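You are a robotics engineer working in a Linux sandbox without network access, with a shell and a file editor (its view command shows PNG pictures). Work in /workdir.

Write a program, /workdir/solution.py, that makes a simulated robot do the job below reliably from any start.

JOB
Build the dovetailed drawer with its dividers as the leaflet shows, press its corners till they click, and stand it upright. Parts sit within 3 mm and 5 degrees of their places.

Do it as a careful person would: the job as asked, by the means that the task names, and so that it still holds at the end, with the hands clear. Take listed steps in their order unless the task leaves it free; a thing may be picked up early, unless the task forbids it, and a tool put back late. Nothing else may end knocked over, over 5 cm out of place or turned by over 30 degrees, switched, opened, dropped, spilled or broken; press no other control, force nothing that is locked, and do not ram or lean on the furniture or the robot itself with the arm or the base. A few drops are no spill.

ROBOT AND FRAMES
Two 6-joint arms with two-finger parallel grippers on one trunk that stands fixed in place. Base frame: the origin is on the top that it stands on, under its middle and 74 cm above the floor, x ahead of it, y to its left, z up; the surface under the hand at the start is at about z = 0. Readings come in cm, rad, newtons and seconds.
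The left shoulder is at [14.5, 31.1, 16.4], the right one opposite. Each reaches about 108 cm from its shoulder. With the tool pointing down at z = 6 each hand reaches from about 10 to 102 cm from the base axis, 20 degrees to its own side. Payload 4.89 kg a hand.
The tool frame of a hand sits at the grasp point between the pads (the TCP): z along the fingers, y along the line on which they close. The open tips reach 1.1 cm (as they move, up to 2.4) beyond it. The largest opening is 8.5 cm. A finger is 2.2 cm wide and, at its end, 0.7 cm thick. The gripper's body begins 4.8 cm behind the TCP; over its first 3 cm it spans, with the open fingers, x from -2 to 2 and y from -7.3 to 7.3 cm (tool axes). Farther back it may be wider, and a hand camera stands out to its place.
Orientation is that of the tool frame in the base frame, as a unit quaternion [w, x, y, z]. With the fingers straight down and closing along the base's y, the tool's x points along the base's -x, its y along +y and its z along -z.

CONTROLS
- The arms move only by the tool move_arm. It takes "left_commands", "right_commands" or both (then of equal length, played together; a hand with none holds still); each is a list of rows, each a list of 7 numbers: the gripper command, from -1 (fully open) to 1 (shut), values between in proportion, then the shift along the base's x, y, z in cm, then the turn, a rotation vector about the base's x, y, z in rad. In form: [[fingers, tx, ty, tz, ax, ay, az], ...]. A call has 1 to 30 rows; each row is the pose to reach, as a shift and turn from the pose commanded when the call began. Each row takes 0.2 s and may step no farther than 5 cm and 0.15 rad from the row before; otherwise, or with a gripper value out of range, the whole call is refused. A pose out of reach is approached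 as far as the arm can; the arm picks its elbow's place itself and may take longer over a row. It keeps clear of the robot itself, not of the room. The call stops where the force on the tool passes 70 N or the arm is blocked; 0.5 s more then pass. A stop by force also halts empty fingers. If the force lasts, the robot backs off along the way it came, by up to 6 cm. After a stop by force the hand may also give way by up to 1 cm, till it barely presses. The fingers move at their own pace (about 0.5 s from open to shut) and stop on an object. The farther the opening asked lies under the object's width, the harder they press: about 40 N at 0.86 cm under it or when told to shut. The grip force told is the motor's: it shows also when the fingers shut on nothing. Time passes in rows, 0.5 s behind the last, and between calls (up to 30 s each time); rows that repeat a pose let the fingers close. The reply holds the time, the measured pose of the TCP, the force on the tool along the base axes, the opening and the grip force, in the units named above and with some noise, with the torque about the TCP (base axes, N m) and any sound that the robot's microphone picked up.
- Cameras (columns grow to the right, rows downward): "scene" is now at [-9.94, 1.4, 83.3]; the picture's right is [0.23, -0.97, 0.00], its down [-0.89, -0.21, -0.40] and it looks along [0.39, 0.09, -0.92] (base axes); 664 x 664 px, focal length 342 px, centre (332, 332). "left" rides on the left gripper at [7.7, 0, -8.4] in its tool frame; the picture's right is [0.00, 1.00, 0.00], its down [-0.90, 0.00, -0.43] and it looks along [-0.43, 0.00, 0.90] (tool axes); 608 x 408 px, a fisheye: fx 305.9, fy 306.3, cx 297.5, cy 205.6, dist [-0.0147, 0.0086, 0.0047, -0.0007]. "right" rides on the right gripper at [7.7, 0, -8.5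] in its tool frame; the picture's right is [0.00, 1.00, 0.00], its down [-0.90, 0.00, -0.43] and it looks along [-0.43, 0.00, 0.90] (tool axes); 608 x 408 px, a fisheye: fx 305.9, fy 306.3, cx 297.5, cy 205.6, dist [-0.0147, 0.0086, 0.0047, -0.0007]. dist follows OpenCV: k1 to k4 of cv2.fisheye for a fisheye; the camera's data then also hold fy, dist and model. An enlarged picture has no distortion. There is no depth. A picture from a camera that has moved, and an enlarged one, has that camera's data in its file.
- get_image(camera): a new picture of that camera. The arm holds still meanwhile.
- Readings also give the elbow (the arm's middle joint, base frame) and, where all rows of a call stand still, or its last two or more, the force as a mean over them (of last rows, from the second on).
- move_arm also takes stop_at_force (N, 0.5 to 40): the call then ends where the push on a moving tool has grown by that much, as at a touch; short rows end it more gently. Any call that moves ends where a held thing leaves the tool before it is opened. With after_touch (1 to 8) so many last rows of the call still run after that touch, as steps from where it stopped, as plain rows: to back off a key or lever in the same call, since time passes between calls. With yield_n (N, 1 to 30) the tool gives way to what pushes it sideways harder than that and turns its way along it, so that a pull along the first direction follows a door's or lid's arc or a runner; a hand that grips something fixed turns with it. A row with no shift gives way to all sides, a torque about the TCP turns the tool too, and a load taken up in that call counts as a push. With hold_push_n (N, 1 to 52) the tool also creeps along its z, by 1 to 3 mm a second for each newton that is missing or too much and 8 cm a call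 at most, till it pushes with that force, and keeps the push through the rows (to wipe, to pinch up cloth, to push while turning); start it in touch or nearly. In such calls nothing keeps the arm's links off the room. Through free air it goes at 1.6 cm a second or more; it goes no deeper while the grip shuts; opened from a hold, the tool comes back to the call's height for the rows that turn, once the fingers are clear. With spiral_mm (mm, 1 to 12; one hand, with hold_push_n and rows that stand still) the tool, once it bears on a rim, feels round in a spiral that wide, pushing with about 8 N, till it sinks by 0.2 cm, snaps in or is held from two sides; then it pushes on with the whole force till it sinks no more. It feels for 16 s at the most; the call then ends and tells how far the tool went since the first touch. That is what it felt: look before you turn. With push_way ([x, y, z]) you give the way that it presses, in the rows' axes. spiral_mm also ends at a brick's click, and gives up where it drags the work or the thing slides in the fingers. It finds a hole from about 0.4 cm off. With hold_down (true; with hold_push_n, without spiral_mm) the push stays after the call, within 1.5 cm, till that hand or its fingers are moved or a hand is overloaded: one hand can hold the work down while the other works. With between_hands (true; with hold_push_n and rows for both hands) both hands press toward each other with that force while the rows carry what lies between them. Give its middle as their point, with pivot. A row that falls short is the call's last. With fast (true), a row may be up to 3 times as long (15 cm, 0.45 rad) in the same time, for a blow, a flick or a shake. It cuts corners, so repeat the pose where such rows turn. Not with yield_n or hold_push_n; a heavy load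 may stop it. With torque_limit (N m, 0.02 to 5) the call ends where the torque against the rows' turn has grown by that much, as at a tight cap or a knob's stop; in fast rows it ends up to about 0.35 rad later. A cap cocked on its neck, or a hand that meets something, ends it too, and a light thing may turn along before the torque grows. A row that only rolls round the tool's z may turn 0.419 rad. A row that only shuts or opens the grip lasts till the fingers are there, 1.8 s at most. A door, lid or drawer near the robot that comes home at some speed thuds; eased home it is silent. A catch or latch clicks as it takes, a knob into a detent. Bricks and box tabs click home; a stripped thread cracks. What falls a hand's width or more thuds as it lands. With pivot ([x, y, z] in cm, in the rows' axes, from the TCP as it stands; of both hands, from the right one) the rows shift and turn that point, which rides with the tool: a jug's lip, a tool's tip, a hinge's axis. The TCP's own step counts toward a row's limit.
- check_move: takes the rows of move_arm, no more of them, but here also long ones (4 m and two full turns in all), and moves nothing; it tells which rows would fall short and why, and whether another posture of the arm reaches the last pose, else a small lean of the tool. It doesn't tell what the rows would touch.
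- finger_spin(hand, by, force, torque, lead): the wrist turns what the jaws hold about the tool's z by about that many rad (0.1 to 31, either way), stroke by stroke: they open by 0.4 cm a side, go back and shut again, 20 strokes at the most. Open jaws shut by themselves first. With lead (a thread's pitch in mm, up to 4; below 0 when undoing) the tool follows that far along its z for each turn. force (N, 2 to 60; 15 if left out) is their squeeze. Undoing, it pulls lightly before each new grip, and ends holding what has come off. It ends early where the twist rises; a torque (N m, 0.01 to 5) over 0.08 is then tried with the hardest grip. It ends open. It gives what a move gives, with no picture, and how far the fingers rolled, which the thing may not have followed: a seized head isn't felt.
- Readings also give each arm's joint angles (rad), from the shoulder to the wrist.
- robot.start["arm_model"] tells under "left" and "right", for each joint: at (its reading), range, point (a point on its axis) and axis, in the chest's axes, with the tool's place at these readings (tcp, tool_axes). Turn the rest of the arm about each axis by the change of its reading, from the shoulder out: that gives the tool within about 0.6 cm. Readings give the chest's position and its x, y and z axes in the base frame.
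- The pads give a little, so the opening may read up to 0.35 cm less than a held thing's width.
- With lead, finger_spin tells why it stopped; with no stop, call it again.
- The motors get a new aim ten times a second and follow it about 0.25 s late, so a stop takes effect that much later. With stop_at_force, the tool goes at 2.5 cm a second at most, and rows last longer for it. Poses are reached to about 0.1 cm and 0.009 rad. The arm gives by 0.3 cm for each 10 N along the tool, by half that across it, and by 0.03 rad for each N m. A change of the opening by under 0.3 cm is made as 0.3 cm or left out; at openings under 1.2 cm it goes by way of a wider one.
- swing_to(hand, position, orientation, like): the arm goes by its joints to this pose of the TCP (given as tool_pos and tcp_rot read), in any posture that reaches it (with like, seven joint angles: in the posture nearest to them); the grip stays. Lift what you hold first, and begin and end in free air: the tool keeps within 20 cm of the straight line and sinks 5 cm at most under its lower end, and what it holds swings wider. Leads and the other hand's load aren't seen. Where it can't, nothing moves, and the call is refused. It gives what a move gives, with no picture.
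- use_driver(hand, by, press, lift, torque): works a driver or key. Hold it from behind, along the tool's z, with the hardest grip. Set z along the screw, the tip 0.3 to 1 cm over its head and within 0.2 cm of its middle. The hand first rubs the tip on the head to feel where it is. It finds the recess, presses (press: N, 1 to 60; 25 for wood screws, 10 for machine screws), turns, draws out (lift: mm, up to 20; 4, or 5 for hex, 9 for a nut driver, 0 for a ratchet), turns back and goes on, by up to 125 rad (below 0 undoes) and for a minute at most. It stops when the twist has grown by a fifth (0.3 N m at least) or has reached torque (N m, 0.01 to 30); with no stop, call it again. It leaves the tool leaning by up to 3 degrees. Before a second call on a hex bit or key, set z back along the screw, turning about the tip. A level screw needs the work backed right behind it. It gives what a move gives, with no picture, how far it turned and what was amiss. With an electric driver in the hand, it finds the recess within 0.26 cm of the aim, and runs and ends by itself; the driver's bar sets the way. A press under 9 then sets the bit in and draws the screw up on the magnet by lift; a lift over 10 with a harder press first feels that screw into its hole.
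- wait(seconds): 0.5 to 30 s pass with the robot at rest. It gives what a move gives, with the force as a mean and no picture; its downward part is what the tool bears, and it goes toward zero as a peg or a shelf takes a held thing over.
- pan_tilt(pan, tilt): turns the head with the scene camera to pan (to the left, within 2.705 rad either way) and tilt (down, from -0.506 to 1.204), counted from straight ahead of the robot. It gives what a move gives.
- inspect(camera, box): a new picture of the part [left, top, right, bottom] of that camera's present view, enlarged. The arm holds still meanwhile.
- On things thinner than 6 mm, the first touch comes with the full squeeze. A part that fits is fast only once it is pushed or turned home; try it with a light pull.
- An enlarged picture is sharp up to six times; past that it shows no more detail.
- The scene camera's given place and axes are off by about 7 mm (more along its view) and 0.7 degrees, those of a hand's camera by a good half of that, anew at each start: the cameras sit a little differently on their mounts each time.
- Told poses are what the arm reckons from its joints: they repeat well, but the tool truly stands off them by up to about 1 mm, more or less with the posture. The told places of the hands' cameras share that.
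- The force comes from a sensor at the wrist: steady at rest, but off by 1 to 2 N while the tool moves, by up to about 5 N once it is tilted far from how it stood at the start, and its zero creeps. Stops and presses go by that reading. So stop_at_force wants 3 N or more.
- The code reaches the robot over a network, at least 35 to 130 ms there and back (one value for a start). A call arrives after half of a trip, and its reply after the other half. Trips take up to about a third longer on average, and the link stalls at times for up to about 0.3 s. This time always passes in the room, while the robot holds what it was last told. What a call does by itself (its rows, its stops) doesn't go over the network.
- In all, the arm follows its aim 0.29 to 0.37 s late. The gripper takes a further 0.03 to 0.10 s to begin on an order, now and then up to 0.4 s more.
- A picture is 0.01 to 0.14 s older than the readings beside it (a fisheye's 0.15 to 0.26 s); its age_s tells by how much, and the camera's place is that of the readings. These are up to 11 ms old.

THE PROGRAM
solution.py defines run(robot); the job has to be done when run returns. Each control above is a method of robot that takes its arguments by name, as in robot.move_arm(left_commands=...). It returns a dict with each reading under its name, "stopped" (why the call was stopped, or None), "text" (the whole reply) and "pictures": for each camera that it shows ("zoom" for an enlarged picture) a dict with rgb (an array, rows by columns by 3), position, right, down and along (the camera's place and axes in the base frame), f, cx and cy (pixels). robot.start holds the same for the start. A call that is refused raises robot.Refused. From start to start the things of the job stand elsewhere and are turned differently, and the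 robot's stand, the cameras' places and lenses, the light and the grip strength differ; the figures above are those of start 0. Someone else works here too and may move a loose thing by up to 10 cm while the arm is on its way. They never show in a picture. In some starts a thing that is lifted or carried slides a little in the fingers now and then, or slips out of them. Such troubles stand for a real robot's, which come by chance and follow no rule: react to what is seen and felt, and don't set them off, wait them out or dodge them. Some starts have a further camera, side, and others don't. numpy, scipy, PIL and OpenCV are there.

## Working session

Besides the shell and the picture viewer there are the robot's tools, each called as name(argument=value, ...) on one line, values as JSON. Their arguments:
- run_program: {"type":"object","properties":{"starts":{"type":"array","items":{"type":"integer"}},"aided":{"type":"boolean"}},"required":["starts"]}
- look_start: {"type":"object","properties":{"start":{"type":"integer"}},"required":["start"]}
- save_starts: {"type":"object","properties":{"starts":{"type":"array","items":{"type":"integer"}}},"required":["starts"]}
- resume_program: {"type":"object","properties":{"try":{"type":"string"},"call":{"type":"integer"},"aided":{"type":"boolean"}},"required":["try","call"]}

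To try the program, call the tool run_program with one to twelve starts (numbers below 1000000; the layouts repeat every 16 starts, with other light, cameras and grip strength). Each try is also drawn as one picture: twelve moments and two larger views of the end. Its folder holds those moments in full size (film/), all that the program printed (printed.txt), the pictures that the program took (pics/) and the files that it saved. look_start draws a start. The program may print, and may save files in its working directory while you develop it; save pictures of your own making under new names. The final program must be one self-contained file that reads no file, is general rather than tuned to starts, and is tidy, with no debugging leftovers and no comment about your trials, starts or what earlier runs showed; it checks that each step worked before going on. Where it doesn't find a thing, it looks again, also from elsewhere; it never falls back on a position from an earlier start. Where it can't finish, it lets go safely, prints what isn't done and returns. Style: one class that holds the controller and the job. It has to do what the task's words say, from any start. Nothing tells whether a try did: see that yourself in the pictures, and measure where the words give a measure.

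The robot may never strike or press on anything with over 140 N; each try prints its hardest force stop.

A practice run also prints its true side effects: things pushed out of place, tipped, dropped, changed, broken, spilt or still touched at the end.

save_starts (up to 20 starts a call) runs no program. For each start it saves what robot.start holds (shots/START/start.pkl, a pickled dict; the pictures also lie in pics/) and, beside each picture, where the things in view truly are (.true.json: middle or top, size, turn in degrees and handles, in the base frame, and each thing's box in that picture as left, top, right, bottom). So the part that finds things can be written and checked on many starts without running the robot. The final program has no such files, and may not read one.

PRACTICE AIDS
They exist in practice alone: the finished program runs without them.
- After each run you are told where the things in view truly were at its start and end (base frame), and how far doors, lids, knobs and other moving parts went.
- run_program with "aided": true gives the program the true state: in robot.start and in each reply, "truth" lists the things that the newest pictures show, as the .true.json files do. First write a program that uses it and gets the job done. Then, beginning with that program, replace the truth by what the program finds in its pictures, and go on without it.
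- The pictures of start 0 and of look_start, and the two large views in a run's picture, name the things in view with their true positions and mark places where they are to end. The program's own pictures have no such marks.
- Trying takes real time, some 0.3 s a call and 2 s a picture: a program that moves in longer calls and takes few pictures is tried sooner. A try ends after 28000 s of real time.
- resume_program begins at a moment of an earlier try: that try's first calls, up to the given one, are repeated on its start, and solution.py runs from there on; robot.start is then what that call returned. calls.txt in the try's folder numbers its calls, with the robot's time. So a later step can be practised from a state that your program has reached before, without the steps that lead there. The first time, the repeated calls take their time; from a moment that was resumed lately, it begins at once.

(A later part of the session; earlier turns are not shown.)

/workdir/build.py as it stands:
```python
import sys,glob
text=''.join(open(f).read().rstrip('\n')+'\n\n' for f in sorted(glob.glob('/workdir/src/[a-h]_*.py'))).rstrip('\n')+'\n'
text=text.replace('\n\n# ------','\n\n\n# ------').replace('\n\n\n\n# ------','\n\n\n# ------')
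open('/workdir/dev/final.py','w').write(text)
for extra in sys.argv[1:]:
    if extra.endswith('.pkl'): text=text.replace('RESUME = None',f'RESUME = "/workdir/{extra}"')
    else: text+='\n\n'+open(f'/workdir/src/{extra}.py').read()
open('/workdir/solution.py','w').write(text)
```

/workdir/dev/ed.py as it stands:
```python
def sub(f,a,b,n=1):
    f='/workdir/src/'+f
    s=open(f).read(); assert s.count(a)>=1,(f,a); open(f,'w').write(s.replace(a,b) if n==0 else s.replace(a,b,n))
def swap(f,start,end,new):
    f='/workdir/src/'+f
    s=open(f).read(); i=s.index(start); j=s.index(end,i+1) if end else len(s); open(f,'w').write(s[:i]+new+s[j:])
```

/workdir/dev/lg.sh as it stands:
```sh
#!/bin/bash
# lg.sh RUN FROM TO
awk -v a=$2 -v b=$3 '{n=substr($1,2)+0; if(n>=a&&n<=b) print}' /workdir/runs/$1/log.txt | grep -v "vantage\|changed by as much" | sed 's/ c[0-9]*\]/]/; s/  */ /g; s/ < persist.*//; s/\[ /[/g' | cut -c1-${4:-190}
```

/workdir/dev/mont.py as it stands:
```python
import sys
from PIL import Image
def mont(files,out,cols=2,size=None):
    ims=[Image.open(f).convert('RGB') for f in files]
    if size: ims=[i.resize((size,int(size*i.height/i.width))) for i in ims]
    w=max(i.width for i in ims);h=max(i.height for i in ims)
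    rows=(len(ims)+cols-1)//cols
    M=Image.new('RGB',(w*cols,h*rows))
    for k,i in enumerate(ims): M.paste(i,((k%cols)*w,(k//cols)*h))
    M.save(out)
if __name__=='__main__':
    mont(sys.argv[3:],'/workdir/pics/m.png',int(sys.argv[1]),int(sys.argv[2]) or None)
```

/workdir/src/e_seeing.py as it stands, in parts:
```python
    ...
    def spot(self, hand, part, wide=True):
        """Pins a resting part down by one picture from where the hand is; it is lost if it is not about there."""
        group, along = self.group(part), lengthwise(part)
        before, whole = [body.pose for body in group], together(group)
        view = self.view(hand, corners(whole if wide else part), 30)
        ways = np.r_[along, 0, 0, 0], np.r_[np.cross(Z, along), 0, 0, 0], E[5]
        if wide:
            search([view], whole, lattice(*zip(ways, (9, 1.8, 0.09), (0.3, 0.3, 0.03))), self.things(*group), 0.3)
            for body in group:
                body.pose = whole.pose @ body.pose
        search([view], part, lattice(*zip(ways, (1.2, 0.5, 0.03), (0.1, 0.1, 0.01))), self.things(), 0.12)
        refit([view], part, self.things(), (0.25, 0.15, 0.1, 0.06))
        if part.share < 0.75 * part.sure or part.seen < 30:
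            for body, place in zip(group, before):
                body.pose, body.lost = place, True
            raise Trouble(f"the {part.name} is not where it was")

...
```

```bash
cd /workdir; dev/lg.sh 043_start78 305 330 170; dev/lg.sh 043_start78 552 594 170; dev/lg.sh 043_start78 622 680 150;  python3 dev/mont.py 3 460 runs/043_start78/d0557_spot* runs/043_start78/d0566_spot* runs/043_start78/d0577_spot* runs/043_start78/d0311_spot* runs/043_start78/d0310_spot* runs/043_start78/d032[01]_spot* 2>&1 | tail -1; ls runs/043_start78/d03[0-2]*spot*
```

```text
[305 t766] pick_out first long divider views 3 [40.38 14.41 1.9 ] x-113.0 y-37.9 up[0.02 -1. 0.06] ok True TRUE [('long divider', [40.3, 14.3, 1.9], -113.0, 90), ('long d
[308 t776] spot left first long divider [40.42 14.42 1.9 ] x-113.1 y-38.1 up[0.02 -1. 0.06] share 0.44 seen 141
[310 t779] spot left first long divider [40.44 14.53 1.85] x-113.4 y-37.1 up[0.01 -1. 0.06] share 0.62 seen 110
[313 t786] TROUBLE the fingers did not get hold of the first long divider < clasp < pick_up < fetch < fit_in < attempt
[313 t786] clasp left first long divider hold w3.8 o7 lean 30 at [37.8 8.72 4.7 ] along [-0.16 -0.49 -0.86] opening 5.56 force [-0.74 -1.74 0.13]
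[319 t806] spot right first long divider [41.66 13.91 1.84] x-110.7 y-30.9 up[0.01 -1. 0.06] share 0.61 seen 139
[321 t809] spot right first long divider [41.64 13.94 1.82] x-110.6 y-27.9 up[0.01 -1. 0.06] share 0.69 seen 109
[322 t810] TROUBLE the fingers did not get round the first long divider < clasp < pick_up < fetch < fit_in < attempt
[322 t810] clasp right first long divider hold w3.8 o7 lean 30 at [39.1 8. 6.84] along [-0.13 -0.5 -0.86] opening 5.59 force [1.6 -0.8 -1. ]
[327 t828] spot left first long divider [41.64 13.96 1.82] x-110.7 y-26.9 up[0.01 -1. 0.06] share 0.59 seen 177
[329 t831] spot left first long divider [41.68 13.95 1.81] x-110.8 y-25.2 up[0. -1. 0.06] share 0.62 seen 177
[553 t1388] STEP fit_in second short divider rss 293
[557 t1400] TROUBLE the second short divider is not where it was < spot < pick_up < fetch < fit_in < attempt
[557 t1400] spot left second short divider [20.65 -9.3 2.9 ] x-1.1 y88.9 up[0. 0. 1.] share 0.36 seen 183
[562 t1418] locate second short divider views 1 [20.58 -9.34 2.9 ] x-1.1 y88.9 up[0. 0. 1.] merit 0.65 ok True
[566 t1433] TROUBLE the second short divider is not where it was < spot < pick_up < fetch < fit_in < attempt
[566 t1433] spot left second short divider [20.58 -9.34 2.9 ] x-1.1 y88.9 up[0. 0. 1.] share 0.36 seen 184
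[571 t1451] locate second short divider views 1 [20.42 -9.43 2.9 ] x-1.1 y88.9 up[0. 0. 1.] merit 0.73 ok True
[575 t1467] spot left second short divider [20.51 -9.36 2.9 ] x-1.0 y89.0 up[0. 0. 1.] share 0.53 seen 142
[577 t1470] TROUBLE the second short divider is not where it was < spot < pick_up < fetch < fit_in < attempt
[577 t1470] spot left second short divider [20.51 -9.36 2.9 ] x-1.0 y89.0 up[0. 0. 1.] share 0.37 seen 183
[582 t1488] locate second short divider views 1 [20.55 -9.45 2.9 ] x-1.0 y89.0 up[0. 0. 1.] merit 0.63 ok True
[586 t1503] spot left second short divider [20.54 -9.39 2.9 ] x-1.0 y89.0 up[-0. 0. 1.] share 0.51 seen 141
[588 t1506] spot left second short divider [20.57 -9.35 2.9 ] x-0.5 y89.5 up[-0. 0. 1.] share 0.50 seen 141
[590 t1510] clasp left second short divider hold w0.6 o0 lean 0 at [20.61 -9.36 5.48] along [0. -0. -1.] opening 0.60 force [-1.5 -2.34 1.26]
[591 t1513] fetched second short divider by left width 0.60 along [0. -0. -1.] place [43.33 16.33 6.1 ] along [-0. 0. -1.]
[592 t1519] DROP second short divider row 26 of 29 [42.99 15.21 13.36]
[594 t1521] TROUBLE the second short divider slipped out of the fingers < feel < play < fingers < travel < fit_in < attempt
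[622 t1585] clasp right second short divider hold w0.6 o5 lean 15 at [37.24 -20.35 14.45] along [-0.08 0.38 -0.92] opening 0.60 force [-0.36 0.46 0.18
[627 t1600] fetched second short divider by right width 0.60 along [-0.08 0.38 -0.92] place [45.72 12.3 6.36] along [0.13 -0.23 -0.96]
[633 t1616] gauge second short divider share 0.61 seen 246 slid 0.11 cm 0.5 deg
[633 t1616] look second short divider close False share 0.61/0.70 misfit [-0.26 0.04 9.47 -0.09 0.14 9.62]
[639 t1624] look second short divider close True share 0.76/0.78 misfit [-0.02 -0.01 4.59 0.08 0.05 4.63]
[648 t1652] TROUBLE the second short divider does not go in < sink < fit_in < attempt
[648 t1652] sunk [0.04 0.02 1.37 0.04 0.03 1.39] force [-0.4 -1.5 1. ]
[652 t1667] fetched second short divider by right width 0.60 along [0.13 -0.22 -0.97] place [45.74 12.02 6.34] along [0.13 -0.22 -0.97]
[656 t1675] gauge second short divider share 0.54 seen 240 slid 0.23 cm 2.7 deg
[656 t1675] look second short divider close False share 0.54/0.60 misfit [-0.09 -0.01 10.17 -0.19 -0.05 9.47]
[665 t1691] look second short divider close True share 0.68/0.63 misfit [0. -0.05 4.62 -0.08 -0.09 4.58]
[675 t1723] sunk [0.02 0. -0.19 0.02 0.01 -0.07] force [-1. -1.5 1.8]
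[678 t1728] pressed (8, 3) force [-0.94 -0.72 11.15] clicks 3 z 6.17 [0.01 0.01 -0.25 0.04 0.03 -0.12]
FileNotFoundError: [Errno 2] No such file or directory: 'runs/043_start78/d0311_spot*'
runs/043_start78/d0308_spot_first_long_divider_0.jpg
runs/043_start78/d0310_spot_first_long_divider_0.jpg
runs/043_start78/d0319_spot_first_long_divider_0.jpg
runs/043_start78/d0321_spot_first_long_divider_0.jpg
runs/043_start78/d0327_spot_first_long_divider_0.jpg
runs/043_start78/d0329_spot_first_long_divider_0.jpg
```

```bash
cd /workdir; python3 dev/mont.py 3 460 runs/043_start78/d0557_spot* runs/043_start78/d0577_spot* runs/043_start78/d0588_spot* runs/043_start78/d0308_spot* runs/043_start78/d0310_spot* runs/043_start78/d0321_spot*; grep -h "spot.*divider" runs/041*/log.txt runs/043*/log.txt | sed 's/.*share //; s/ seen.*//' | sort | awk '{a[NR]=$1} END {print NR, a[1],a[2],a[3],a[4],a[5],a[int(NR*.05)],a[int(NR*.1)],a[int(NR*.25)],a[int(NR*.5)]}'; grep -h -A1 "not where it was < spot" runs/04[0-3]*/log.txt | grep "spot [lr]" | sed 's/.*spot [a-z]* //; s/\[.*share//' | tr '\n' ';'
```

```text
173 0.27 0.36 0.36 0.37 0.44 0.50 0.54 0.59 0.65
left side  0.08 seen 222;back  0.32 seen 200;bottom  0.26 seen 165;bottom  0.36 seen 153;front  0.12 seen 95;left side  0.19 seen 227;left side  0.09 seen 245;left side  0.15 seen 195;second short divider  0.27 seen 179;left side  0.12 seen 233;left side  0.01 seen 235;second short divider  0.36 seen 183;second short divider  0.36 seen 184;second short divider  0.37 seen 183;
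```

View /workdir/pics/m.png

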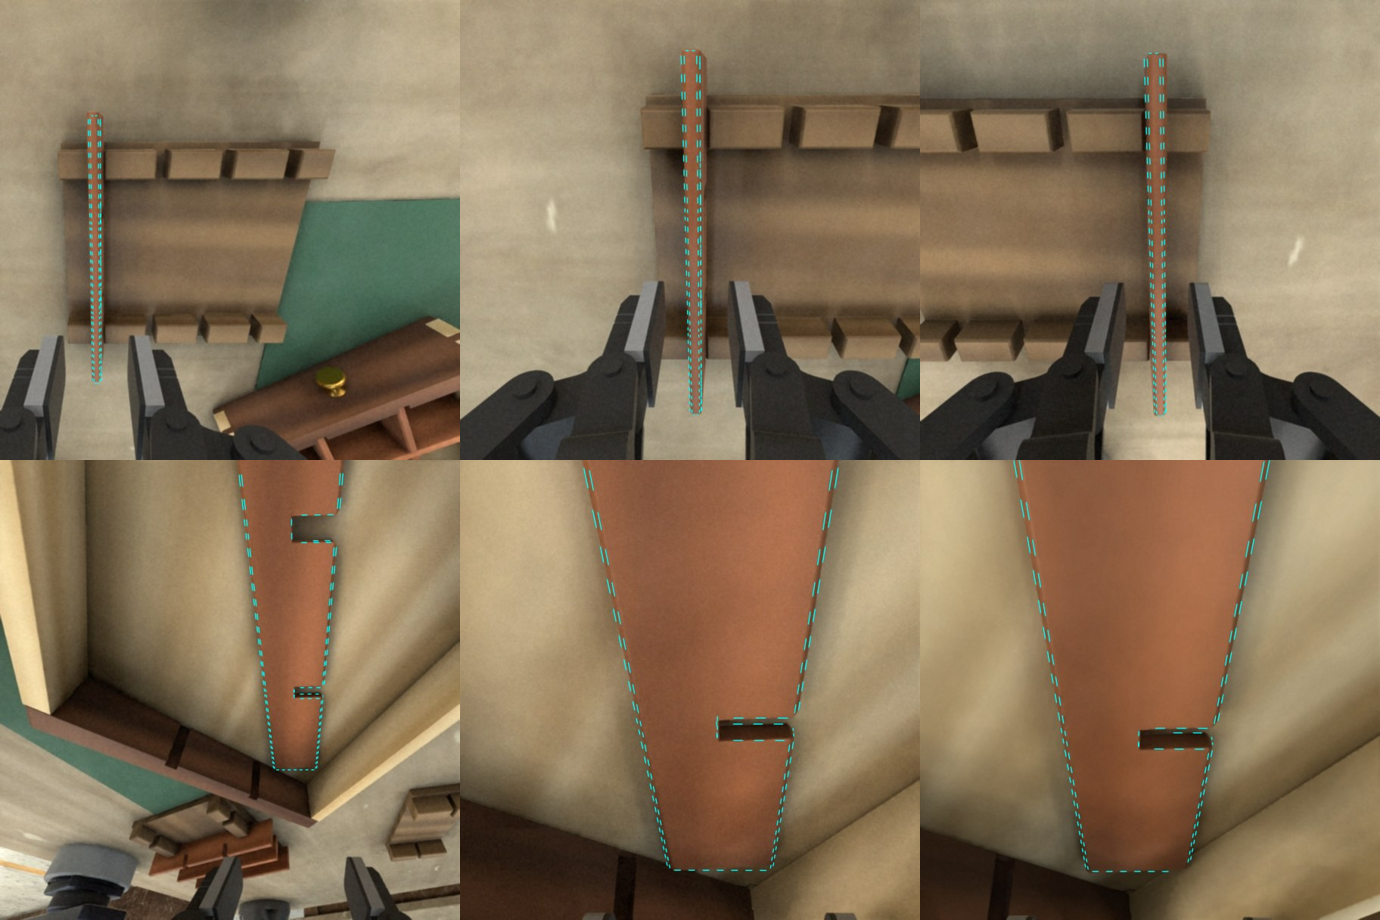

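```bash
cd /workdir/dev; python3 - <<'E'
from ed import *
sub('e_seeing.py',"if part.share < 0.75 * part.sure or part.seen < 30:","if part.share < part.sure * (0.55 if self.setbacks else 0.65) or part.seen < 30:")
E
cd ..; python3 build.py x_debug; tail -n +7 dev/d1.txt | cut -c1-420; pgrep -f dry2
```

```text
38 6 True 22s [(1, 'left side->[28.  1.]'), (3, 'drawer->[21.  1.]'), (4, 'drawer->[24.  4.]')] ['handover front', 'handover front']
7867
```

run_program(starts=[80,81,82,83,84,85,86,87,88,89,90,91])

```text
start 80: the program ran to its end; ended at 955 s after 408 calls; force stops 0; side effects: none; picture: runs/047_start80/film.png
truly, at the start (base frame, cm): left drawer side middle [31.9, 9.3, 0.7], turned 156.0 degrees; drawer bottom middle [45.2, -27.3, 9.9], turned 101.0 degrees; long divider middle [21.2, -14.1, 2.9], turned 13.0 degrees; short divider middle [22.8, -21.5, 2.9], turned 13.0 degrees; long divider middle [22.0, -17.8, 2.9], turned 13.0 degrees; short divider middle [23.7, -25.2, 2.9], turned 13.0 degrees; drawer front middle [30.4, 31.5, 1.5], turned -86.0 degrees; drawer back middle [29.2, 40.9, 0.5], turned -84.0 degrees; right drawer side middle [25.7, 57.0, 0.5], turned 140.0 degrees; carpenter pencil middle [70.0, 52.0, 0.4], turned 75.0 degrees; drawer leaflet middle [62.9, 20.1, 13.3], turned -76.0 degrees; bottom holder middle [45.0, -27.3, 1.7], turned 11.0 degrees; board holder middle [22.4, -19.6, 1.4], turned -77.0 degrees
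truly, at the end (base frame, cm): left drawer side middle [34.5, 14.1, 3.0], turned 10.0 degrees; drawer bottom middle [36.3, 5.3, 1.4], turned -170.0 degrees; long divider middle [35.7, 8.0, 3.5], turned 10.0 degrees; short divider middle [33.0, 4.7, 3.5], turned 100.0 degrees; long divider middle [36.7, 2.3, 3.5], turned 10.0 degrees; short divider middle [39.3, 5.7, 3.5], turned -80.0 degrees; drawer front middle [25.6, 3.4, 3.0], turned 10.0 degrees; drawer back middle [45.9, 6.9, 3.0], turned 10.0 degrees; right drawer side middle [37.6, -3.7, 3.0], turned 10.0 degrees
139 s: the left side is not where it was
The drawer is built and stands upright.

start 81: the program ran to its end; ended at 938 s after 375 calls; force stops 0; side effects: none; picture: runs/047_start81/film.png
truly, at the start (base frame, cm): left drawer side middle [30.3, -2.9, 0.7], turned 150.0 degrees; drawer bottom middle [60.8, -25.2, 9.9], turned 69.0 degrees; long divider middle [21.0, -24.7, 2.9], turned 19.0 degrees; short divider middle [23.4, -31.9, 2.9], turned 19.0 degrees; long divider middle [22.2, -28.3, 2.9], turned 19.0 degrees; short divider middle [24.6, -35.5, 2.9], turned 19.0 degrees; drawer front middle [21.7, 22.0, 1.5], turned -93.0 degrees; drawer back middle [37.2, 33.0, 0.5], turned -90.0 degrees; right drawer side middle [29.7, 46.4, 0.5], turned 166.0 degrees; bottom holder middle [60.6, -25.1, 1.7], turned -21.0 degrees; drawer leaflet middle [66.7, 7.1, 13.3], turned -88.0 degrees; carpenter pencil middle [70.0, 42.0, 0.4], turned 75.0 degrees; board holder middle [22.8, -30.1, 1.4], turned -71.0 degrees
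truly, at the end (base frame, cm): left drawer side middle [31.5, 7.0, 3.0], turned -10.0 degrees; drawer bottom middle [30.2, -1.9, 1.4], turned -10.0 degrees; long divider middle [30.7, 0.9, 3.5], turned -10.0 degrees; short divider middle [27.0, -1.4, 3.5], turned -100.0 degrees; long divider middle [29.7, -4.8, 3.5], turned 170.0 degrees; short divider middle [33.3, -2.5, 3.5], turned -100.0 degrees; drawer front middle [19.5, -0.1, 3.0], turned -10.0 degrees; drawer back middle [39.8, -3.6, 3.0], turned -10.0 degrees; right drawer side middle [28.4, -10.8, 3.0], turned -10.0 degrees
The drawer is built and stands upright.

start 82: the program ran to its end; ended at 916 s after 394 calls; force stops 0; side effects: none; picture: runs/047_start82/film.png
truly, at the start (base frame, cm): left drawer side middle [19.2, 12.4, 0.7], turned 145.0 degrees; drawer bottom middle [53.7, -24.0, 9.9], turned 65.0 degrees; long divider middle [23.3, -14.7, 2.9], turned -27.0 degrees; short divider middle [19.9, -21.5, 2.9], turned -27.0 degrees; long divider middle [21.6, -18.1, 2.9], turned -27.0 degrees; short divider middle [18.2, -24.9, 2.9], turned -27.0 degrees; drawer front middle [29.1, 30.6, 1.5], turned -84.0 degrees; drawer back middle [32.0, 43.9, 0.5], turned -86.0 degrees; right drawer side middle [28.7, 60.7, 0.5], turned 156.0 degrees; drawer leaflet middle [66.2, 19.6, 13.3], turned -87.0 degrees; board holder middle [20.7, -19.8, 1.4], turned -117.0 degrees; bottom holder middle [53.5, -23.9, 1.7], turned -25.0 degrees
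truly, at the end (base frame, cm): left drawer side middle [30.7, 12.9, 3.0], turned 10.0 degrees; drawer bottom middle [32.4, 4.1, 1.4], turned -170.0 degrees; long divider middle [31.9, 6.9, 3.5], turned 10.0 degrees; short divider middle [29.3, 3.5, 3.5], turned -80.0 degrees; long divider middle [32.9, 1.2, 3.5], turned 10.0 degrees; short divider middle [35.6, 4.6, 3.5], turned -80.0 degrees; drawer front middle [21.8, 2.2, 3.0], turned 10.0 degrees; drawer back middle [42.1, 5.7, 3.0], turned 10.0 degrees; right drawer side middle [33.8, -4.9, 3.0], turned 10.0 degrees
The drawer is built and stands upright.

start 83: the program ran to its end; ended at 953 s after 384 calls; force stops 1, the hardest at 70 N; side effects: none; picture: runs/047_start83/film.png
truly, at the start (base frame, cm): left drawer side middle [32.9, -4.4, 0.7], turned -129.0 degrees; drawer bottom middle [44.2, -34.5, 9.9], turned 93.0 degrees; long divider middle [24.9, -25.2, 2.9], turned 29.0 degrees; short divider middle [28.6, -31.9, 2.9], turned 29.0 degrees; long divider middle [26.8, -28.5, 2.9], turned 29.0 degrees; short divider middle [30.5, -35.2, 2.9], turned 29.0 degrees; drawer front middle [23.8, 22.1, 1.5], turned -91.0 degrees; drawer back middle [25.3, 34.8, 0.5], turned -77.0 degrees; right drawer side middle [37.2, 46.9, 0.5], turned 172.0 degrees; bottom holder middle [44.0, -34.5, 1.7], turned 3.0 degrees; carpenter pencil middle [70.0, 42.0, 0.4], turned 75.0 degrees; drawer leaflet middle [63.3, -0.8, 13.3], turned -96.0 degrees; board holder middle [27.7, -30.2, 1.4], turned -61.0 degrees
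truly, at the end (base frame, cm): left drawer side middle [29.4, 7.0, 3.0], turned -10.0 degrees; drawer bottom middle [28.1, -1.9, 1.4], turned 170.0 degrees; long divider middle [28.5, 1.0, 3.5], turned -10.0 degrees; short divider middle [24.9, -1.3, 3.5], turned -100.0 degrees; long divider middle [27.5, -4.7, 3.5], turned 170.0 degrees; short divider middle [31.2, -2.4, 3.5], turned -100.0 degrees; drawer front middle [17.4, 0.0, 3.0], turned -10.0 degrees; drawer back middle [37.7, -3.6, 3.0], turned -10.0 degrees; right drawer side middle [26.2, -10.7, 3.0], turned -10.0 degrees; bottom holder middle [44.0, -34.5, 1.7], turned 3.0 degrees
455 s: the left arm did not get through (stopped in row 1 (left hand): the force on the tool passed its limit at 70 N (the readings are from after the stop); the commanded pose is now the measured one)
The drawer is built and stands upright.

start 84: the program ran to its end; ended at 988 s after 408 calls; force stops 0; side effects: none; picture: runs/047_start84/film.png
truly, at the start (base frame, cm): left drawer side middle [31.4, 17.2, 0.7], turned -4.0 degrees; drawer bottom middle [45.6, -28.1, 9.9], turned 79.0 degrees; long divider middle [21.5, -11.5, 2.9], turned -22.0 degrees; short divider middle [18.7, -18.6, 2.9], turned -22.0 degrees; long divider middle [20.1, -15.0, 2.9], turned -22.0 degrees; short divider middle [17.2, -22.1, 2.9], turned -22.0 degrees; drawer front middle [29.6, 30.7, 1.5], turned -81.0 degrees; drawer back middle [27.9, 40.2, 0.5], turned -96.0 degrees; right drawer side middle [26.0, 55.1, 0.5], turned 32.0 degrees; drawer leaflet middle [69.2, 15.1, 13.3], turned -90.0 degrees; carpenter pencil middle [70.0, 52.0, 0.4], turned 75.0 degrees; bottom holder middle [45.4, -28.1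, 1.7], turned -11.0 degrees
truly, at the end (base frame, cm): left drawer side middle [34.5, 15.7, 3.0], turned 11.0 degrees; drawer bottom middle [36.4, 6.9, 1.4], turned 11.0 degrees; long divider middle [36.0, 9.7, 3.5], turned 11.0 degrees; short divider middle [33.4, 6.2, 3.5], turned 101.0 degrees; long divider middle [37.1, 4.0, 3.5], turned 11.0 degrees; short divider middle [39.6, 7.4, 3.5], turned -79.0 degrees; drawer front middle [25.8, 4.8, 3.0], turned 11.0 degrees; drawer back middle [46.1, 8.7, 3.0], turned 11.0 degrees; right drawer side middle [38.0, -2.0, 3.0], turned 11.0 degrees
618 s: the first long divider slipped out of the fingers
The drawer is built and stands upright.

start 85: the program ran to its end; ended at 778 s after 284 calls; force stops 0; side effects: none; picture: runs/047_start85/film.png
truly, at the start (base frame, cm): left drawer side middle [31.5, -8.2, 0.7], turned -158.0 degrees; drawer bottom middle [44.4, -38.5, 9.9], turned 91.0 degrees; long divider middle [28.4, -28.9, 2.9], turned -30.0 degrees; short divider middle [24.6, -35.5, 2.9], turned -30.0 degrees; long divider middle [26.5, -32.2, 2.9], turned -30.0 degrees; short divider middle [22.6, -38.8, 2.9], turned -30.0 degrees; drawer front middle [32.8, 16.7, 1.5], turned -84.0 degrees; drawer back middle [36.1, 24.7, 0.5], turned -94.0 degrees; right drawer side middle [23.1, 38.1, 0.5], turned 13.0 degrees; bottom holder middle [44.2, -38.5, 1.7], turned 1.0 degrees; drawer leaflet middle [64.4, -15.1, 13.3], turned -88.0 degrees; board holder middle [25.5, -33.8, 1.4], turned -120.0 degrees; carpenter pencil middle [65.0, 37.0, 0.4], turned 75.0 degrees
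truly, at the end (base frame, cm): left drawer side middle [29.0, 4.0, 0.7], turned -11.0 degrees; drawer bottom middle [29.0, 2.4, 9.7], turned 169.0 degrees; long divider middle [28.4, -28.9, 2.9], turned -30.0 degrees; short divider middle [24.6, -35.5, 2.9], turned -30.0 degrees; long divider middle [26.5, -32.2, 2.9], turned -30.0 degrees; short divider middle [22.6, -38.8, 2.9], turned -30.0 degrees; drawer front middle [18.6, 6.0, 9.7], turned -11.0 degrees; drawer back middle [38.9, 2.1, 9.7], turned -10.0 degrees; right drawer side middle [23.0, 38.3, 0.5], turned 14.0 degrees; bottom holder middle [44.2, -38.5, 1.7], turned 1.0 degrees; board holder middle [25.5, -33.8, 1.4], turned -120.0 degrees
312 s: the front slipped out of the fingers
560 s: the right side is not where it should be in the fingers
574 s: the right side is not where it should be in the fingers
588 s: the right side is not where it should be in the fingers
604 s: the right side is not where it should be in the fingers
620 s: the right side is not where it should be in the fingers
635 s: the right side is not where it should be in the fingers
649 s: the right side is not where it should be in the fingers
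664 s: the right side is not where it should be in the fingers
685 s: the right side is not where it should be in the fingers
707 s: the right side is not where it should be in the fingers
722 s: the right side is not where it should be in the fingers
737 s: the right side is not where it should be in the fingers
Not done: fit the right side; press the corners; stand the drawer upright; fit the first long divider; fit the second long divider; fit the first short divider; fit the second short divider; check the drawer; make the corners click

start 86: the program ran to its end; ended at 904 s after 388 calls; force stops 0; side effects: none; picture: runs/047_start86/film.png
truly, at the start (base frame, cm): left drawer side middle [31.8, 4.8, 0.7], turned 180.0 degrees; drawer bottom middle [44.7, -31.6, 9.9], turned 108.0 degrees; long divider middle [19.2, -20.6, 2.9], turned 13.0 degrees; short divider middle [20.9, -28.0, 2.9], turned 13.0 degrees; long divider middle [20.1, -24.3, 2.9], turned 13.0 degrees; short divider middle [21.8, -31.7, 2.9], turned 13.0 degrees; drawer front middle [35.3, 21.4, 1.5], turned -78.0 degrees; drawer back middle [26.9, 34.5, 0.5], turned -109.0 degrees; right drawer side middle [45.6, 49.7, 0.5], turned -29.0 degrees; drawer leaflet middle [67.2, -9.0, 13.3], turned -89.0 degrees; bottom holder middle [44.5, -31.6, 1.7], turned 18.0 degrees; carpenter pencil middle [70.0, 42.0, 0.4], turned 75.0 degrees
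truly, at the end (base frame, cm): left drawer side middle [34.8, 7.0, 3.0], turned 10.0 degrees; drawer bottom middle [36.4, -1.8, 1.4], turned -170.0 degrees; long divider middle [36.0, 1.0, 3.5], turned 10.0 degrees; short divider middle [33.4, -2.4, 3.5], turned -80.0 degrees; long divider middle [37.0, -4.7, 3.5], turned -170.0 degrees; short divider middle [39.7, -1.3, 3.5], turned -80.0 degrees; drawer front middle [25.8, -3.7, 3.0], turned 10.0 degrees; drawer back middle [46.1, -0.3, 3.0], turned 10.0 degrees; right drawer side middle [37.7, -10.8, 3.0], turned 10.0 degrees
The drawer is built and stands upright.

start 87: the program ran to its end; ended at 1113 s after 465 calls; force stops 0; side effects: none; picture: runs/047_start87/film.png
truly, at the start (base frame, cm): left drawer side middle [31.7, 3.2, 0.7], turned -4.0 degrees; drawer bottom middle [36.7, -37.7, 9.9], turned 61.0 degrees; long divider middle [18.6, -18.4, 2.9], turned 4.0 degrees; short divider middle [19.2, -26.0, 2.9], turned 4.0 degrees; long divider middle [18.9, -22.2, 2.9], turned 4.0 degrees; short divider middle [19.5, -29.8, 2.9], turned 4.0 degrees; drawer front middle [26.0, 19.3, 1.5], turned -85.0 degrees; drawer back middle [35.2, 33.8, 0.5], turned -77.0 degrees; right drawer side middle [36.3, 51.5, 0.5], turned -165.0 degrees; drawer leaflet middle [66.1, -8.3, 13.3], turned -96.0 degrees; carpenter pencil middle [70.0, 42.0, 0.4], turned 75.0 degrees
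truly, at the end (base frame, cm): left drawer side middle [29.6, 6.4, 3.0], turned -9.0 degrees; drawer bottom middle [28.2, -2.5, 1.4], turned 171.0 degrees; long divider middle [28.7, 0.3, 3.5], turned -10.0 degrees; short divider middle [25.1, -2.0, 3.5], turned -100.0 degrees; long divider middle [27.8, -5.4, 3.5], turned 170.0 degrees; short divider middle [31.4, -3.0, 3.5], turned -100.0 degrees; drawer front middle [17.6, -0.8, 3.0], turned -9.0 degrees; drawer back middle [38.0, -4.1, 3.0], turned -9.0 degrees; right drawer side middle [26.6, -11.4, 3.0], turned -9.0 degrees; bottom holder middle [36.4, -37.6, 1.7], turned -30.0 degrees
426 s: the right side slipped out of the fingers
634 s: the first long divider slipped out of the fingers
848 s: the first short divider slipped out of the fingers
LEANT the right upper arm leant on something, up to 7 N
LEANT the right upper arm leant on something, up to 7 N
The drawer is built and stands upright.

start 88: the program ran to its end; ended at 1150 s after 433 calls; force stops 0; side effects: none; picture: runs/047_start88/film.png
truly, at the start (base frame, cm): left drawer side middle [33.0, -17.6, 0.7], turned -48.0 degrees; drawer bottom middle [43.7, -47.2, 9.9], turned 92.0 degrees; long divider middle [24.2, -32.0, 2.9], turned -4.0 degrees; short divider middle [23.7, -39.6, 2.9], turned -4.0 degrees; long divider middle [24.0, -35.8, 2.9], turned -4.0 degrees; short divider middle [24.8, -43.5, 2.9], turned -4.0 degrees; drawer front middle [16.4, 10.4, 1.5], turned -88.0 degrees; drawer back middle [23.0, 19.9, 0.5], turned -93.0 degrees; right drawer side middle [25.9, 30.3, 0.5], turned 174.0 degrees; drawer leaflet middle [62.8, -11.0, 13.3], turned -97.0 degrees; bottom holder middle [43.5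, -47.2, 1.7], turned 2.0 degrees; board holder middle [23.9, -37.7, 1.4], turned -94.0 degrees
truly, at the end (base frame, cm): left drawer side middle [29.1, -5.0, 3.0], turned 33.0 degrees; drawer bottom middle [34.2, -12.3, 1.4], turned -147.0 degrees; long divider middle [32.6, -9.9, 3.5], turned 33.0 degrees; short divider middle [31.5, -14.1, 3.5], turned -57.0 degrees; long divider middle [35.7, -14.8, 3.5], turned -147.0 degrees; short divider middle [36.8, -10.6, 3.5], turned 123.0 degrees; drawer front middle [25.1, -18.3, 3.0], turned 33.0 degrees; drawer back middle [42.4, -7.0, 3.0], turned 33.0 degrees; right drawer side middle [38.9, -20.1, 3.0], turned 33.0 degrees; bottom holder middle [43.5, -47.2, 1.7], turned 2.0 degrees; board holder middle [23.9, -37.8, 1.4], turned -93.0 degrees
183 s: the front is not where it was
413 s: the drawer is not where it was
LEANT the left forearm leant on something, up to 61 N
722 s: the left arm did not get through (stopped in row 24 (left hand): the arm was blocked (forearm on something outside); the commanded pose is now the measured one)
LEANT the left forearm leant on something, up to 51 N
754 s: the left arm did not get through (stopped in row 22 (left hand): the arm was blocked (forearm on something outside); the commanded pose is now the measured one)
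LEANT the left forearm leant on something, up to 32 N
792 s: the left arm did not get through (stopped in row 28 (left hand): the arm was blocked (forearm on something outside); the commanded pose is now the measured one)
The drawer is built and stands upright.

start 89: the program ran to its end; ended at 1004 s after 428 calls; force stops 0; side effects: none; picture: runs/047_start89/film.png
truly, at the start (base frame, cm): left drawer side middle [30.2, 11.6, 0.7], turned 166.0 degrees; drawer bottom middle [49.0, -22.2, 9.9], turned 97.0 degrees; long divider middle [20.3, -14.4, 2.9], turned 1.0 degrees; short divider middle [20.5, -22.0, 2.9], turned 1.0 degrees; long divider middle [20.4, -18.2, 2.9], turned 1.0 degrees; short divider middle [20.5, -25.8, 2.9], turned 1.0 degrees; drawer front middle [37.6, 32.6, 1.5], turned -82.0 degrees; drawer back middle [31.9, 41.6, 0.5], turned -94.0 degrees; right drawer side middle [38.0, 52.8, 0.5], turned -163.0 degrees; drawer leaflet middle [64.3, 14.2, 13.3], turned -92.0 degrees; carpenter pencil middle [70.0, 52.0, 0.4], turned 75.0 degrees; bottom holder middle [48.8, -22.3, 1.7], turned 7.0 degrees; board holder middle [20.4, -20.1, 1.4], turned -89.0 degrees
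truly, at the end (base frame, cm): left drawer side middle [30.0, 10.0, 3.0], turned 0.0 degrees; drawer bottom middle [30.2, 1.1, 1.4], turned 0.0 degrees; long divider middle [30.1, 3.9, 3.5], turned 0.0 degrees; short divider middle [26.9, 1.1, 3.5], turned -90.0 degrees; long divider middle [30.1, -1.9, 3.5], turned 0.0 degrees; short divider middle [33.3, 1.0, 3.5], turned -90.0 degrees; drawer front middle [19.4, 1.1, 3.0], turned 0.0 degrees; drawer back middle [40.0, 1.0, 3.0], turned 0.0 degrees; right drawer side middle [29.9, -8.0, 3.0], turned 0.0 degrees
190 s: the back slipped out of the fingers
The drawer is built and stands upright.

start 90: the program ran to its end; ended at 1125 s after 448 calls; force stops 0; side effects: none; picture: runs/047_start90/film.png
truly, at the start (base frame, cm): left drawer side middle [32.5, 14.3, 0.7], turned 119.0 degrees; drawer bottom middle [53.3, -12.1, 9.9], turned 118.0 degrees; long divider middle [31.9, -6.1, 2.9], turned -21.0 degrees; short divider middle [29.2, -13.2, 2.9], turned -21.0 degrees; long divider middle [30.6, -9.6, 2.9], turned -21.0 degrees; short divider middle [27.8, -16.7, 2.9], turned -21.0 degrees; drawer front middle [27.4, 42.9, 1.5], turned -83.0 degrees; drawer back middle [31.0, 54.3, 0.5], turned -86.0 degrees; right drawer side middle [25.0, 70.8, 0.5], turned -75.0 degrees; board holder middle [29.9, -11.4, 1.4], turned -111.0 degrees; bottom holder middle [53.1, -12.2, 1.7], turned 28.0 degrees; drawer leaflet middle [61.4, 28.8, 13.3], turned -71.0 degrees; carpenter pencil middle [70.0, 62.0, 0.4], turned 75.0 degrees
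truly, at the end (base frame, cm): left drawer side middle [33.6, 24.5, 3.0], turned 30.0 degrees; drawer bottom middle [38.3, 16.9, 1.4], turned 30.0 degrees; long divider middle [36.8, 19.3, 3.5], turned 30.0 degrees; short divider middle [35.4, 15.2, 3.5], turned -61.0 degrees; long divider middle [39.6, 14.3, 3.5], turned -150.0 degrees; short divider middle [41.0, 18.4, 3.5], turned -61.0 degrees; drawer front middle [28.8, 11.5, 3.0], turned 30.0 degrees; drawer back middle [46.8, 21.6, 3.0], turned 30.0 degrees; right drawer side middle [42.5, 8.9, 3.0], turned 30.0 degrees
174 s: the back is not where it was
509 s: the bottom does not sit in its place
The drawer is built and stands upright.

start 91: the program ran to its end; ended at 934 s after 379 calls; force stops 0; side effects: none; picture: runs/047_start91/film.png
truly, at the start (base frame, cm): left drawer side middle [39.6, 14.1, 0.7], turned -70.0 degrees; drawer bottom middle [43.7, -19.8, 9.9], turned 90.0 degrees; long divider middle [19.0, -13.3, 2.9], turned 33.0 degrees; short divider middle [23.1, -19.7, 2.9], turned 33.0 degrees; long divider middle [21.0, -16.5, 2.9], turned 33.0 degrees; short divider middle [25.2, -22.8, 2.9], turned 33.0 degrees; drawer front middle [34.0, 30.8, 1.5], turned -87.0 degrees; drawer back middle [25.6, 41.1, 0.5], turned -105.0 degrees; right drawer side middle [27.5, 59.1, 0.5], turned -87.0 degrees; drawer leaflet middle [66.6, 8.5, 13.3], turned -87.0 degrees; bottom holder middle [43.5, -19.8, 1.7], turned 0.0 degrees; carpenter pencil middle [70.0, 52.0, 0.4], turned 75.0 degrees
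truly, at the end (base frame, cm): left drawer side middle [35.1, 13.2, 3.0], turned 20.0 degrees; drawer bottom middle [38.4, 4.9, 1.4], turned -160.0 degrees; long divider middle [37.3, 7.6, 3.5], turned 20.0 degrees; short divider middle [35.3, 3.8, 3.5], turned 110.0 degrees; long divider middle [39.3, 2.1, 3.5], turned -160.0 degrees; short divider middle [41.3, 5.9, 3.5], turned 110.0 degrees; drawer front middle [28.2, 1.1, 3.0], turned 20.0 degrees; drawer back middle [47.6, 8.1, 3.0], turned 20.0 degrees; right drawer side middle [41.2, -3.7, 3.0], turned 20.0 degrees
The drawer is built and stands upright.
```

```bash
cd /workdir; grep -n "STEP" runs/047_start85/log.txt | tail -3; grep -A16 "STEP fit_in right side" runs/047_start85/log.txt | sed 's/ c[0-9]*\]/]/; s/  */ /g; s/ < persist.*//' | cut -c1-190; ls runs/047_start85/d*look_right* | head -4
```

```text
67:[146 t402 c59] STEP fit_in bottom rss 278
81:[187 t508 c66] STEP fit_in right side rss 278
145:[274 t740 c94] STEP let_go rss 278
[187 t508] STEP fit_in right side rss 278
[193 t525] spot left right side [23.1 38.22 0.47] x13.0 y103.0 up[-0. 0. 1.] share 0.94 seen 105
[195 t528] spot left right side [23.02 38.18 0.43] x13.0 y103.0 up[0. 0. 1.] share 0.96 seen 101
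[197 t533] clasp left right side hold w5.6 o0 lean 30 at [23.35 38.31 2.3 ] along [-0.49 -0.12 -0.86] opening 5.60 force [-0.92 -0.01 0.71]
[198 t536] fetched right side by left width 5.63 along [-0.49 -0.14 -0.86] place [29.32 3.92 20.51] along [-0.49 0.09 -0.86]
[203 t560] vantage right True [ 25.36 -10.51 30.78] along [ 0.2 0.78 -0.6 ]
[205 t560] TROUBLE the right side is not where it should be in the fingers < gauge < look < fit_in < attempt
[205 t560] gauge right side share 0.21 seen 253 slid 0.00 cm 0.0 deg
[205 t560] look right side close False share 0.21/0.56 misfit [-0.03 0.02 6.37 -0.04 -0.01 6.42]
[207 t567] fetched right side by left width 5.70 along [-0.5 0.09 -0.86] place [29.38 3.97 20.51] along [-0.5 0.09 -0.86]
[209 t574] vantage right True [ 25.41 -10.45 30.77] along [ 0.2 0.77 -0.6 ]
[211 t574] TROUBLE the right side is not where it should be in the fingers < gauge < look < fit_in < attempt
[211 t574] gauge right side share 0.21 seen 249 slid 0.00 cm 0.0 deg
[211 t574] look right side close False share 0.21/0.55 misfit [-0.04 0.1 6.37 -0.05 0.06 6.43]
[213 t581] fetched right side by left width 5.63 along [-0.5 0.09 -0.86] place [29.38 3.89 20.51] along [-0.5 0.09 -0.86]
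[215 t588] vantage right True [ 25.43 -10.53 30.77] along [ 0.21 0.77 -0.6 ]
[217 t588] TROUBLE the right side is not where it should be in the fingers < gauge < look < fit_in < attempt
runs/047_start85/d0205_look_right_side_0.jpg
runs/047_start85/d0205_look_right_side_1.jpg
runs/047_start85/d0211_look_right_side_0.jpg
runs/047_start85/d0211_look_right_side_1.jpg
```

```bash
cd /workdir; f() { sed 's/ c[0-9]*\]/]/; s/  */ /g; s/ < persist.*//' | cut -c1-200; }; echo 83; grep -B7 -A8 "passed its limit" runs/047_start83/log.txt | head -20 | f; echo 87; grep -B3 -A2 LEANT runs/047_start87/log.txt | f; echo 88; grep -B4 -A2 LEANT runs/047_start88/log.txt | f | head -24; echo 90; grep -B5 -A1 "does not sit" runs/047_start90/log.txt | f
```

```text
83
[158 t417] sunk [ 0.07 0.01 -0.09 0.07 0.01 -0.08] force [-0.6 -0.1 0.3]
[160 t420] pressed (8, 2) force [-2.03 0.11 8.4 ] clicks 2 z 17.89 [ 0.05 0.03 -0.11 0.05 0.07 -0.1 ]
[163 t422] gauge bottom share 0.95 seen 201 slid 0.13 cm 0.2 deg
[163 t422] look bottom close False share 0.95/0.70 misfit [ 0.04 0.03 -0.02 0.03 -0.01 0.03]
[166 t429] STEP fit_in right side rss 274
[172 t448] spot left right side [37.12 46.82 0.49] x172.4 y-97.6 up[-0. 0. 1.] share 1.00 seen 125
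[174 t451] spot left right side [37.1 46.81 0.49] x172.4 y-97.6 up[0. 0. 1.] share 0.93 seen 129
[176 t454] reply None | row 1 (left hand): the force on the tool passed its limit at 70 N (the readings are 
[176 t455] TROUBLE the left arm did not get through (stopped in row 1 (left hand): the force on the tool passed its limit at 70 N (the readings are from after the stop); the commanded pose is now the 
[176 t455] clasp left right side hold w5.6 o0 lean 0 at [37.01 46.81 2.19] along [ 0. -0. -1.] opening 5.63 force [-1.22 0.39 3.11]
[180 t462] spot left right side [37.03 46.77 0.49] x171.9 y-98.1 up[0. 0. 1.] share 0.98 seen 129
[182 t465] spot left right side [37.03 46.77 0.5 ] x171.9 y-98.1 up[0. 0. 1.] share 0.93 seen 129
[184 t470] clasp left right side hold w5.6 o0 lean 0 at [37.09 46.82 2.1 ] along [ 0. 0. -1.] opening 5.60 force [-1.15 0.63 0.87]
[185 t473] fetched right side by left width 5.60 along [ 0. 0. -1.] place [29.83 10. 20.22] along [-0.01 -0. -1. ]
[189 t490] vantage right True [22.58 -4.08 29.51] along [ 0.4 0.75 -0.52]
[191 t490] gauge right side share 0.79 seen 234 slid 0.17 cm 0.2 deg
[191 t490] look right side close False share 0.79/0.55 misfit [0.08 0.12 6.46 0.06 0.01 6.44]
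87
[426 t1012] spot right second short divider [ 19.5 -29.77 2.9 ] x4.6 y94.6 up[ 0. -0. 1.] share 0.58 seen 137
[428 t1015] spot right second short divider [ 19.53 -29.78 2.9 ] x4.5 y94.5 up[ 0. -0. 1.] share 0.57 seen 115
[430 t1019] clasp right second short divider hold w0.6 o0 lean 30 at [ 20.04 -29.82 5.71] along [-0.5 -0.04 -0.87] opening 0.60 force [-1.48 -1.08 1.47]
[431 t1019] LEANT the right upper arm leant on something, up to 7 N
[431 t1022] fetched second short divider by right width 0.60 along [-0.48 -0.04 -0.87] place [31.45 -3.57 6.38] along [ 0.08 0.49 -0.87]
[432 t1022] LEANT the right upper arm leant on something, up to 7 N
[435 t1038] vantage left True [22.35 4.41 13.03] along [ 0.71 -0.49 -0.51]
[437 t1038] gauge second short divider share 0.68 seen 260 slid 0.09 cm 6.4 deg
88
[275 t694] spot right first long divider [ 24.22 -32.04 2.89] x-3.7 y86.3 up[0. 0. 1.] share 0.64 seen 158
[277 t698] clasp right first long divider hold w0.6 o1.5 lean 15 at [ 25.95 -32.16 5.76] along [-0.26 0.01 -0.97] opening 0.59 force [ 0.18 -0.6 0.66]
[278 t701] fetched first long divider by right width 0.59 along [-0.26 0.02 -0.97] place [33.97 -9.1 6.4 ] along [-0.22 -0.14 -0.97]
[282 t715] reply None | row 24 (left hand): the arm was blocked (forearm on something outside); the commande
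[282 t715] LEANT the left forearm leant on something, up to 61 N
[282 t722] TROUBLE the left arm did not get through (stopped in row 24 (left hand): the arm was blocked (forearm on something outside); the commanded pose is now the measured one) < play < vantage < f
[282 t722] vantage left None [24.73 -3.89 9.52] along [ 0.64 -0.69 -0.33]
[286 t738] fetched first long divider by right width 0.59 along [-0.21 -0.14 -0.97] place [33.97 -9.1 6.4 ] along [-0.22 -0.14 -0.97]
[289 t748] reply None | row 22 (left hand): the arm was blocked (forearm on something outside); the commande
[289 t748] LEANT the left forearm leant on something, up to 51 N
[289 t754] TROUBLE the left arm did not get through (stopped in row 22 (left hand): the arm was blocked (forearm on something outside); the commanded pose is now the measured one) < play < vantage < f
[289 t754] vantage left None [24.64 -3.79 9.25] along [ 0.63 -0.69 -0.34]
[294 t775] fetched first long divider by right width 0.59 along [-0.21 -0.14 -0.97] place [33.97 -9.1 6.4 ] along [-0.22 -0.14 -0.97]
[297 t785] reply None | row 28 (left hand): the arm was blocked (forearm on something outside); the commande
[297 t785] LEANT the left forearm leant on something, up to 32 N
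[297 t792] TROUBLE the left arm did not get through (stopped in row 28 (left hand): the arm was blocked (forearm on something outside); the commanded pose is now the measured one) < play < vantage < f
[297 t792] vantage left None [24.75 -3.82 9.32] along [ 0.63 -0.7 -0.34]
90
[188 t497] reply None | row 23 (left hand): the force on the tool changed by as much as was asked; the comma
[188 t503] sunk [-0.06 -0.05 -0.11 -0.05 -0.06 -0.15] force [-0.2 -0.4 0.4]
[191 t508] pressed (8, 2) force [-1.85 -1.42 10.97] clicks 2 z 17.89 [-0.01 -0.04 -0.13 -0. -0.05 -0.14]
[194 t509] gauge bottom share 0.84 seen 118 slid 0.39 cm 4.4 deg
[194 t509] look bottom close False share 0.84/0.74 misfit [-0.4 -0.25 0.24 -0.51 -0.19 -1.18]
[194 t509] TROUBLE the bottom does not sit in its place < fit_in < attempt
[198 t530] fetched bottom by left width 0.39 along [-0. 0. -1.] place [33.54 26.11 18.34] along [-0.07 -0.04 -1. ]
```

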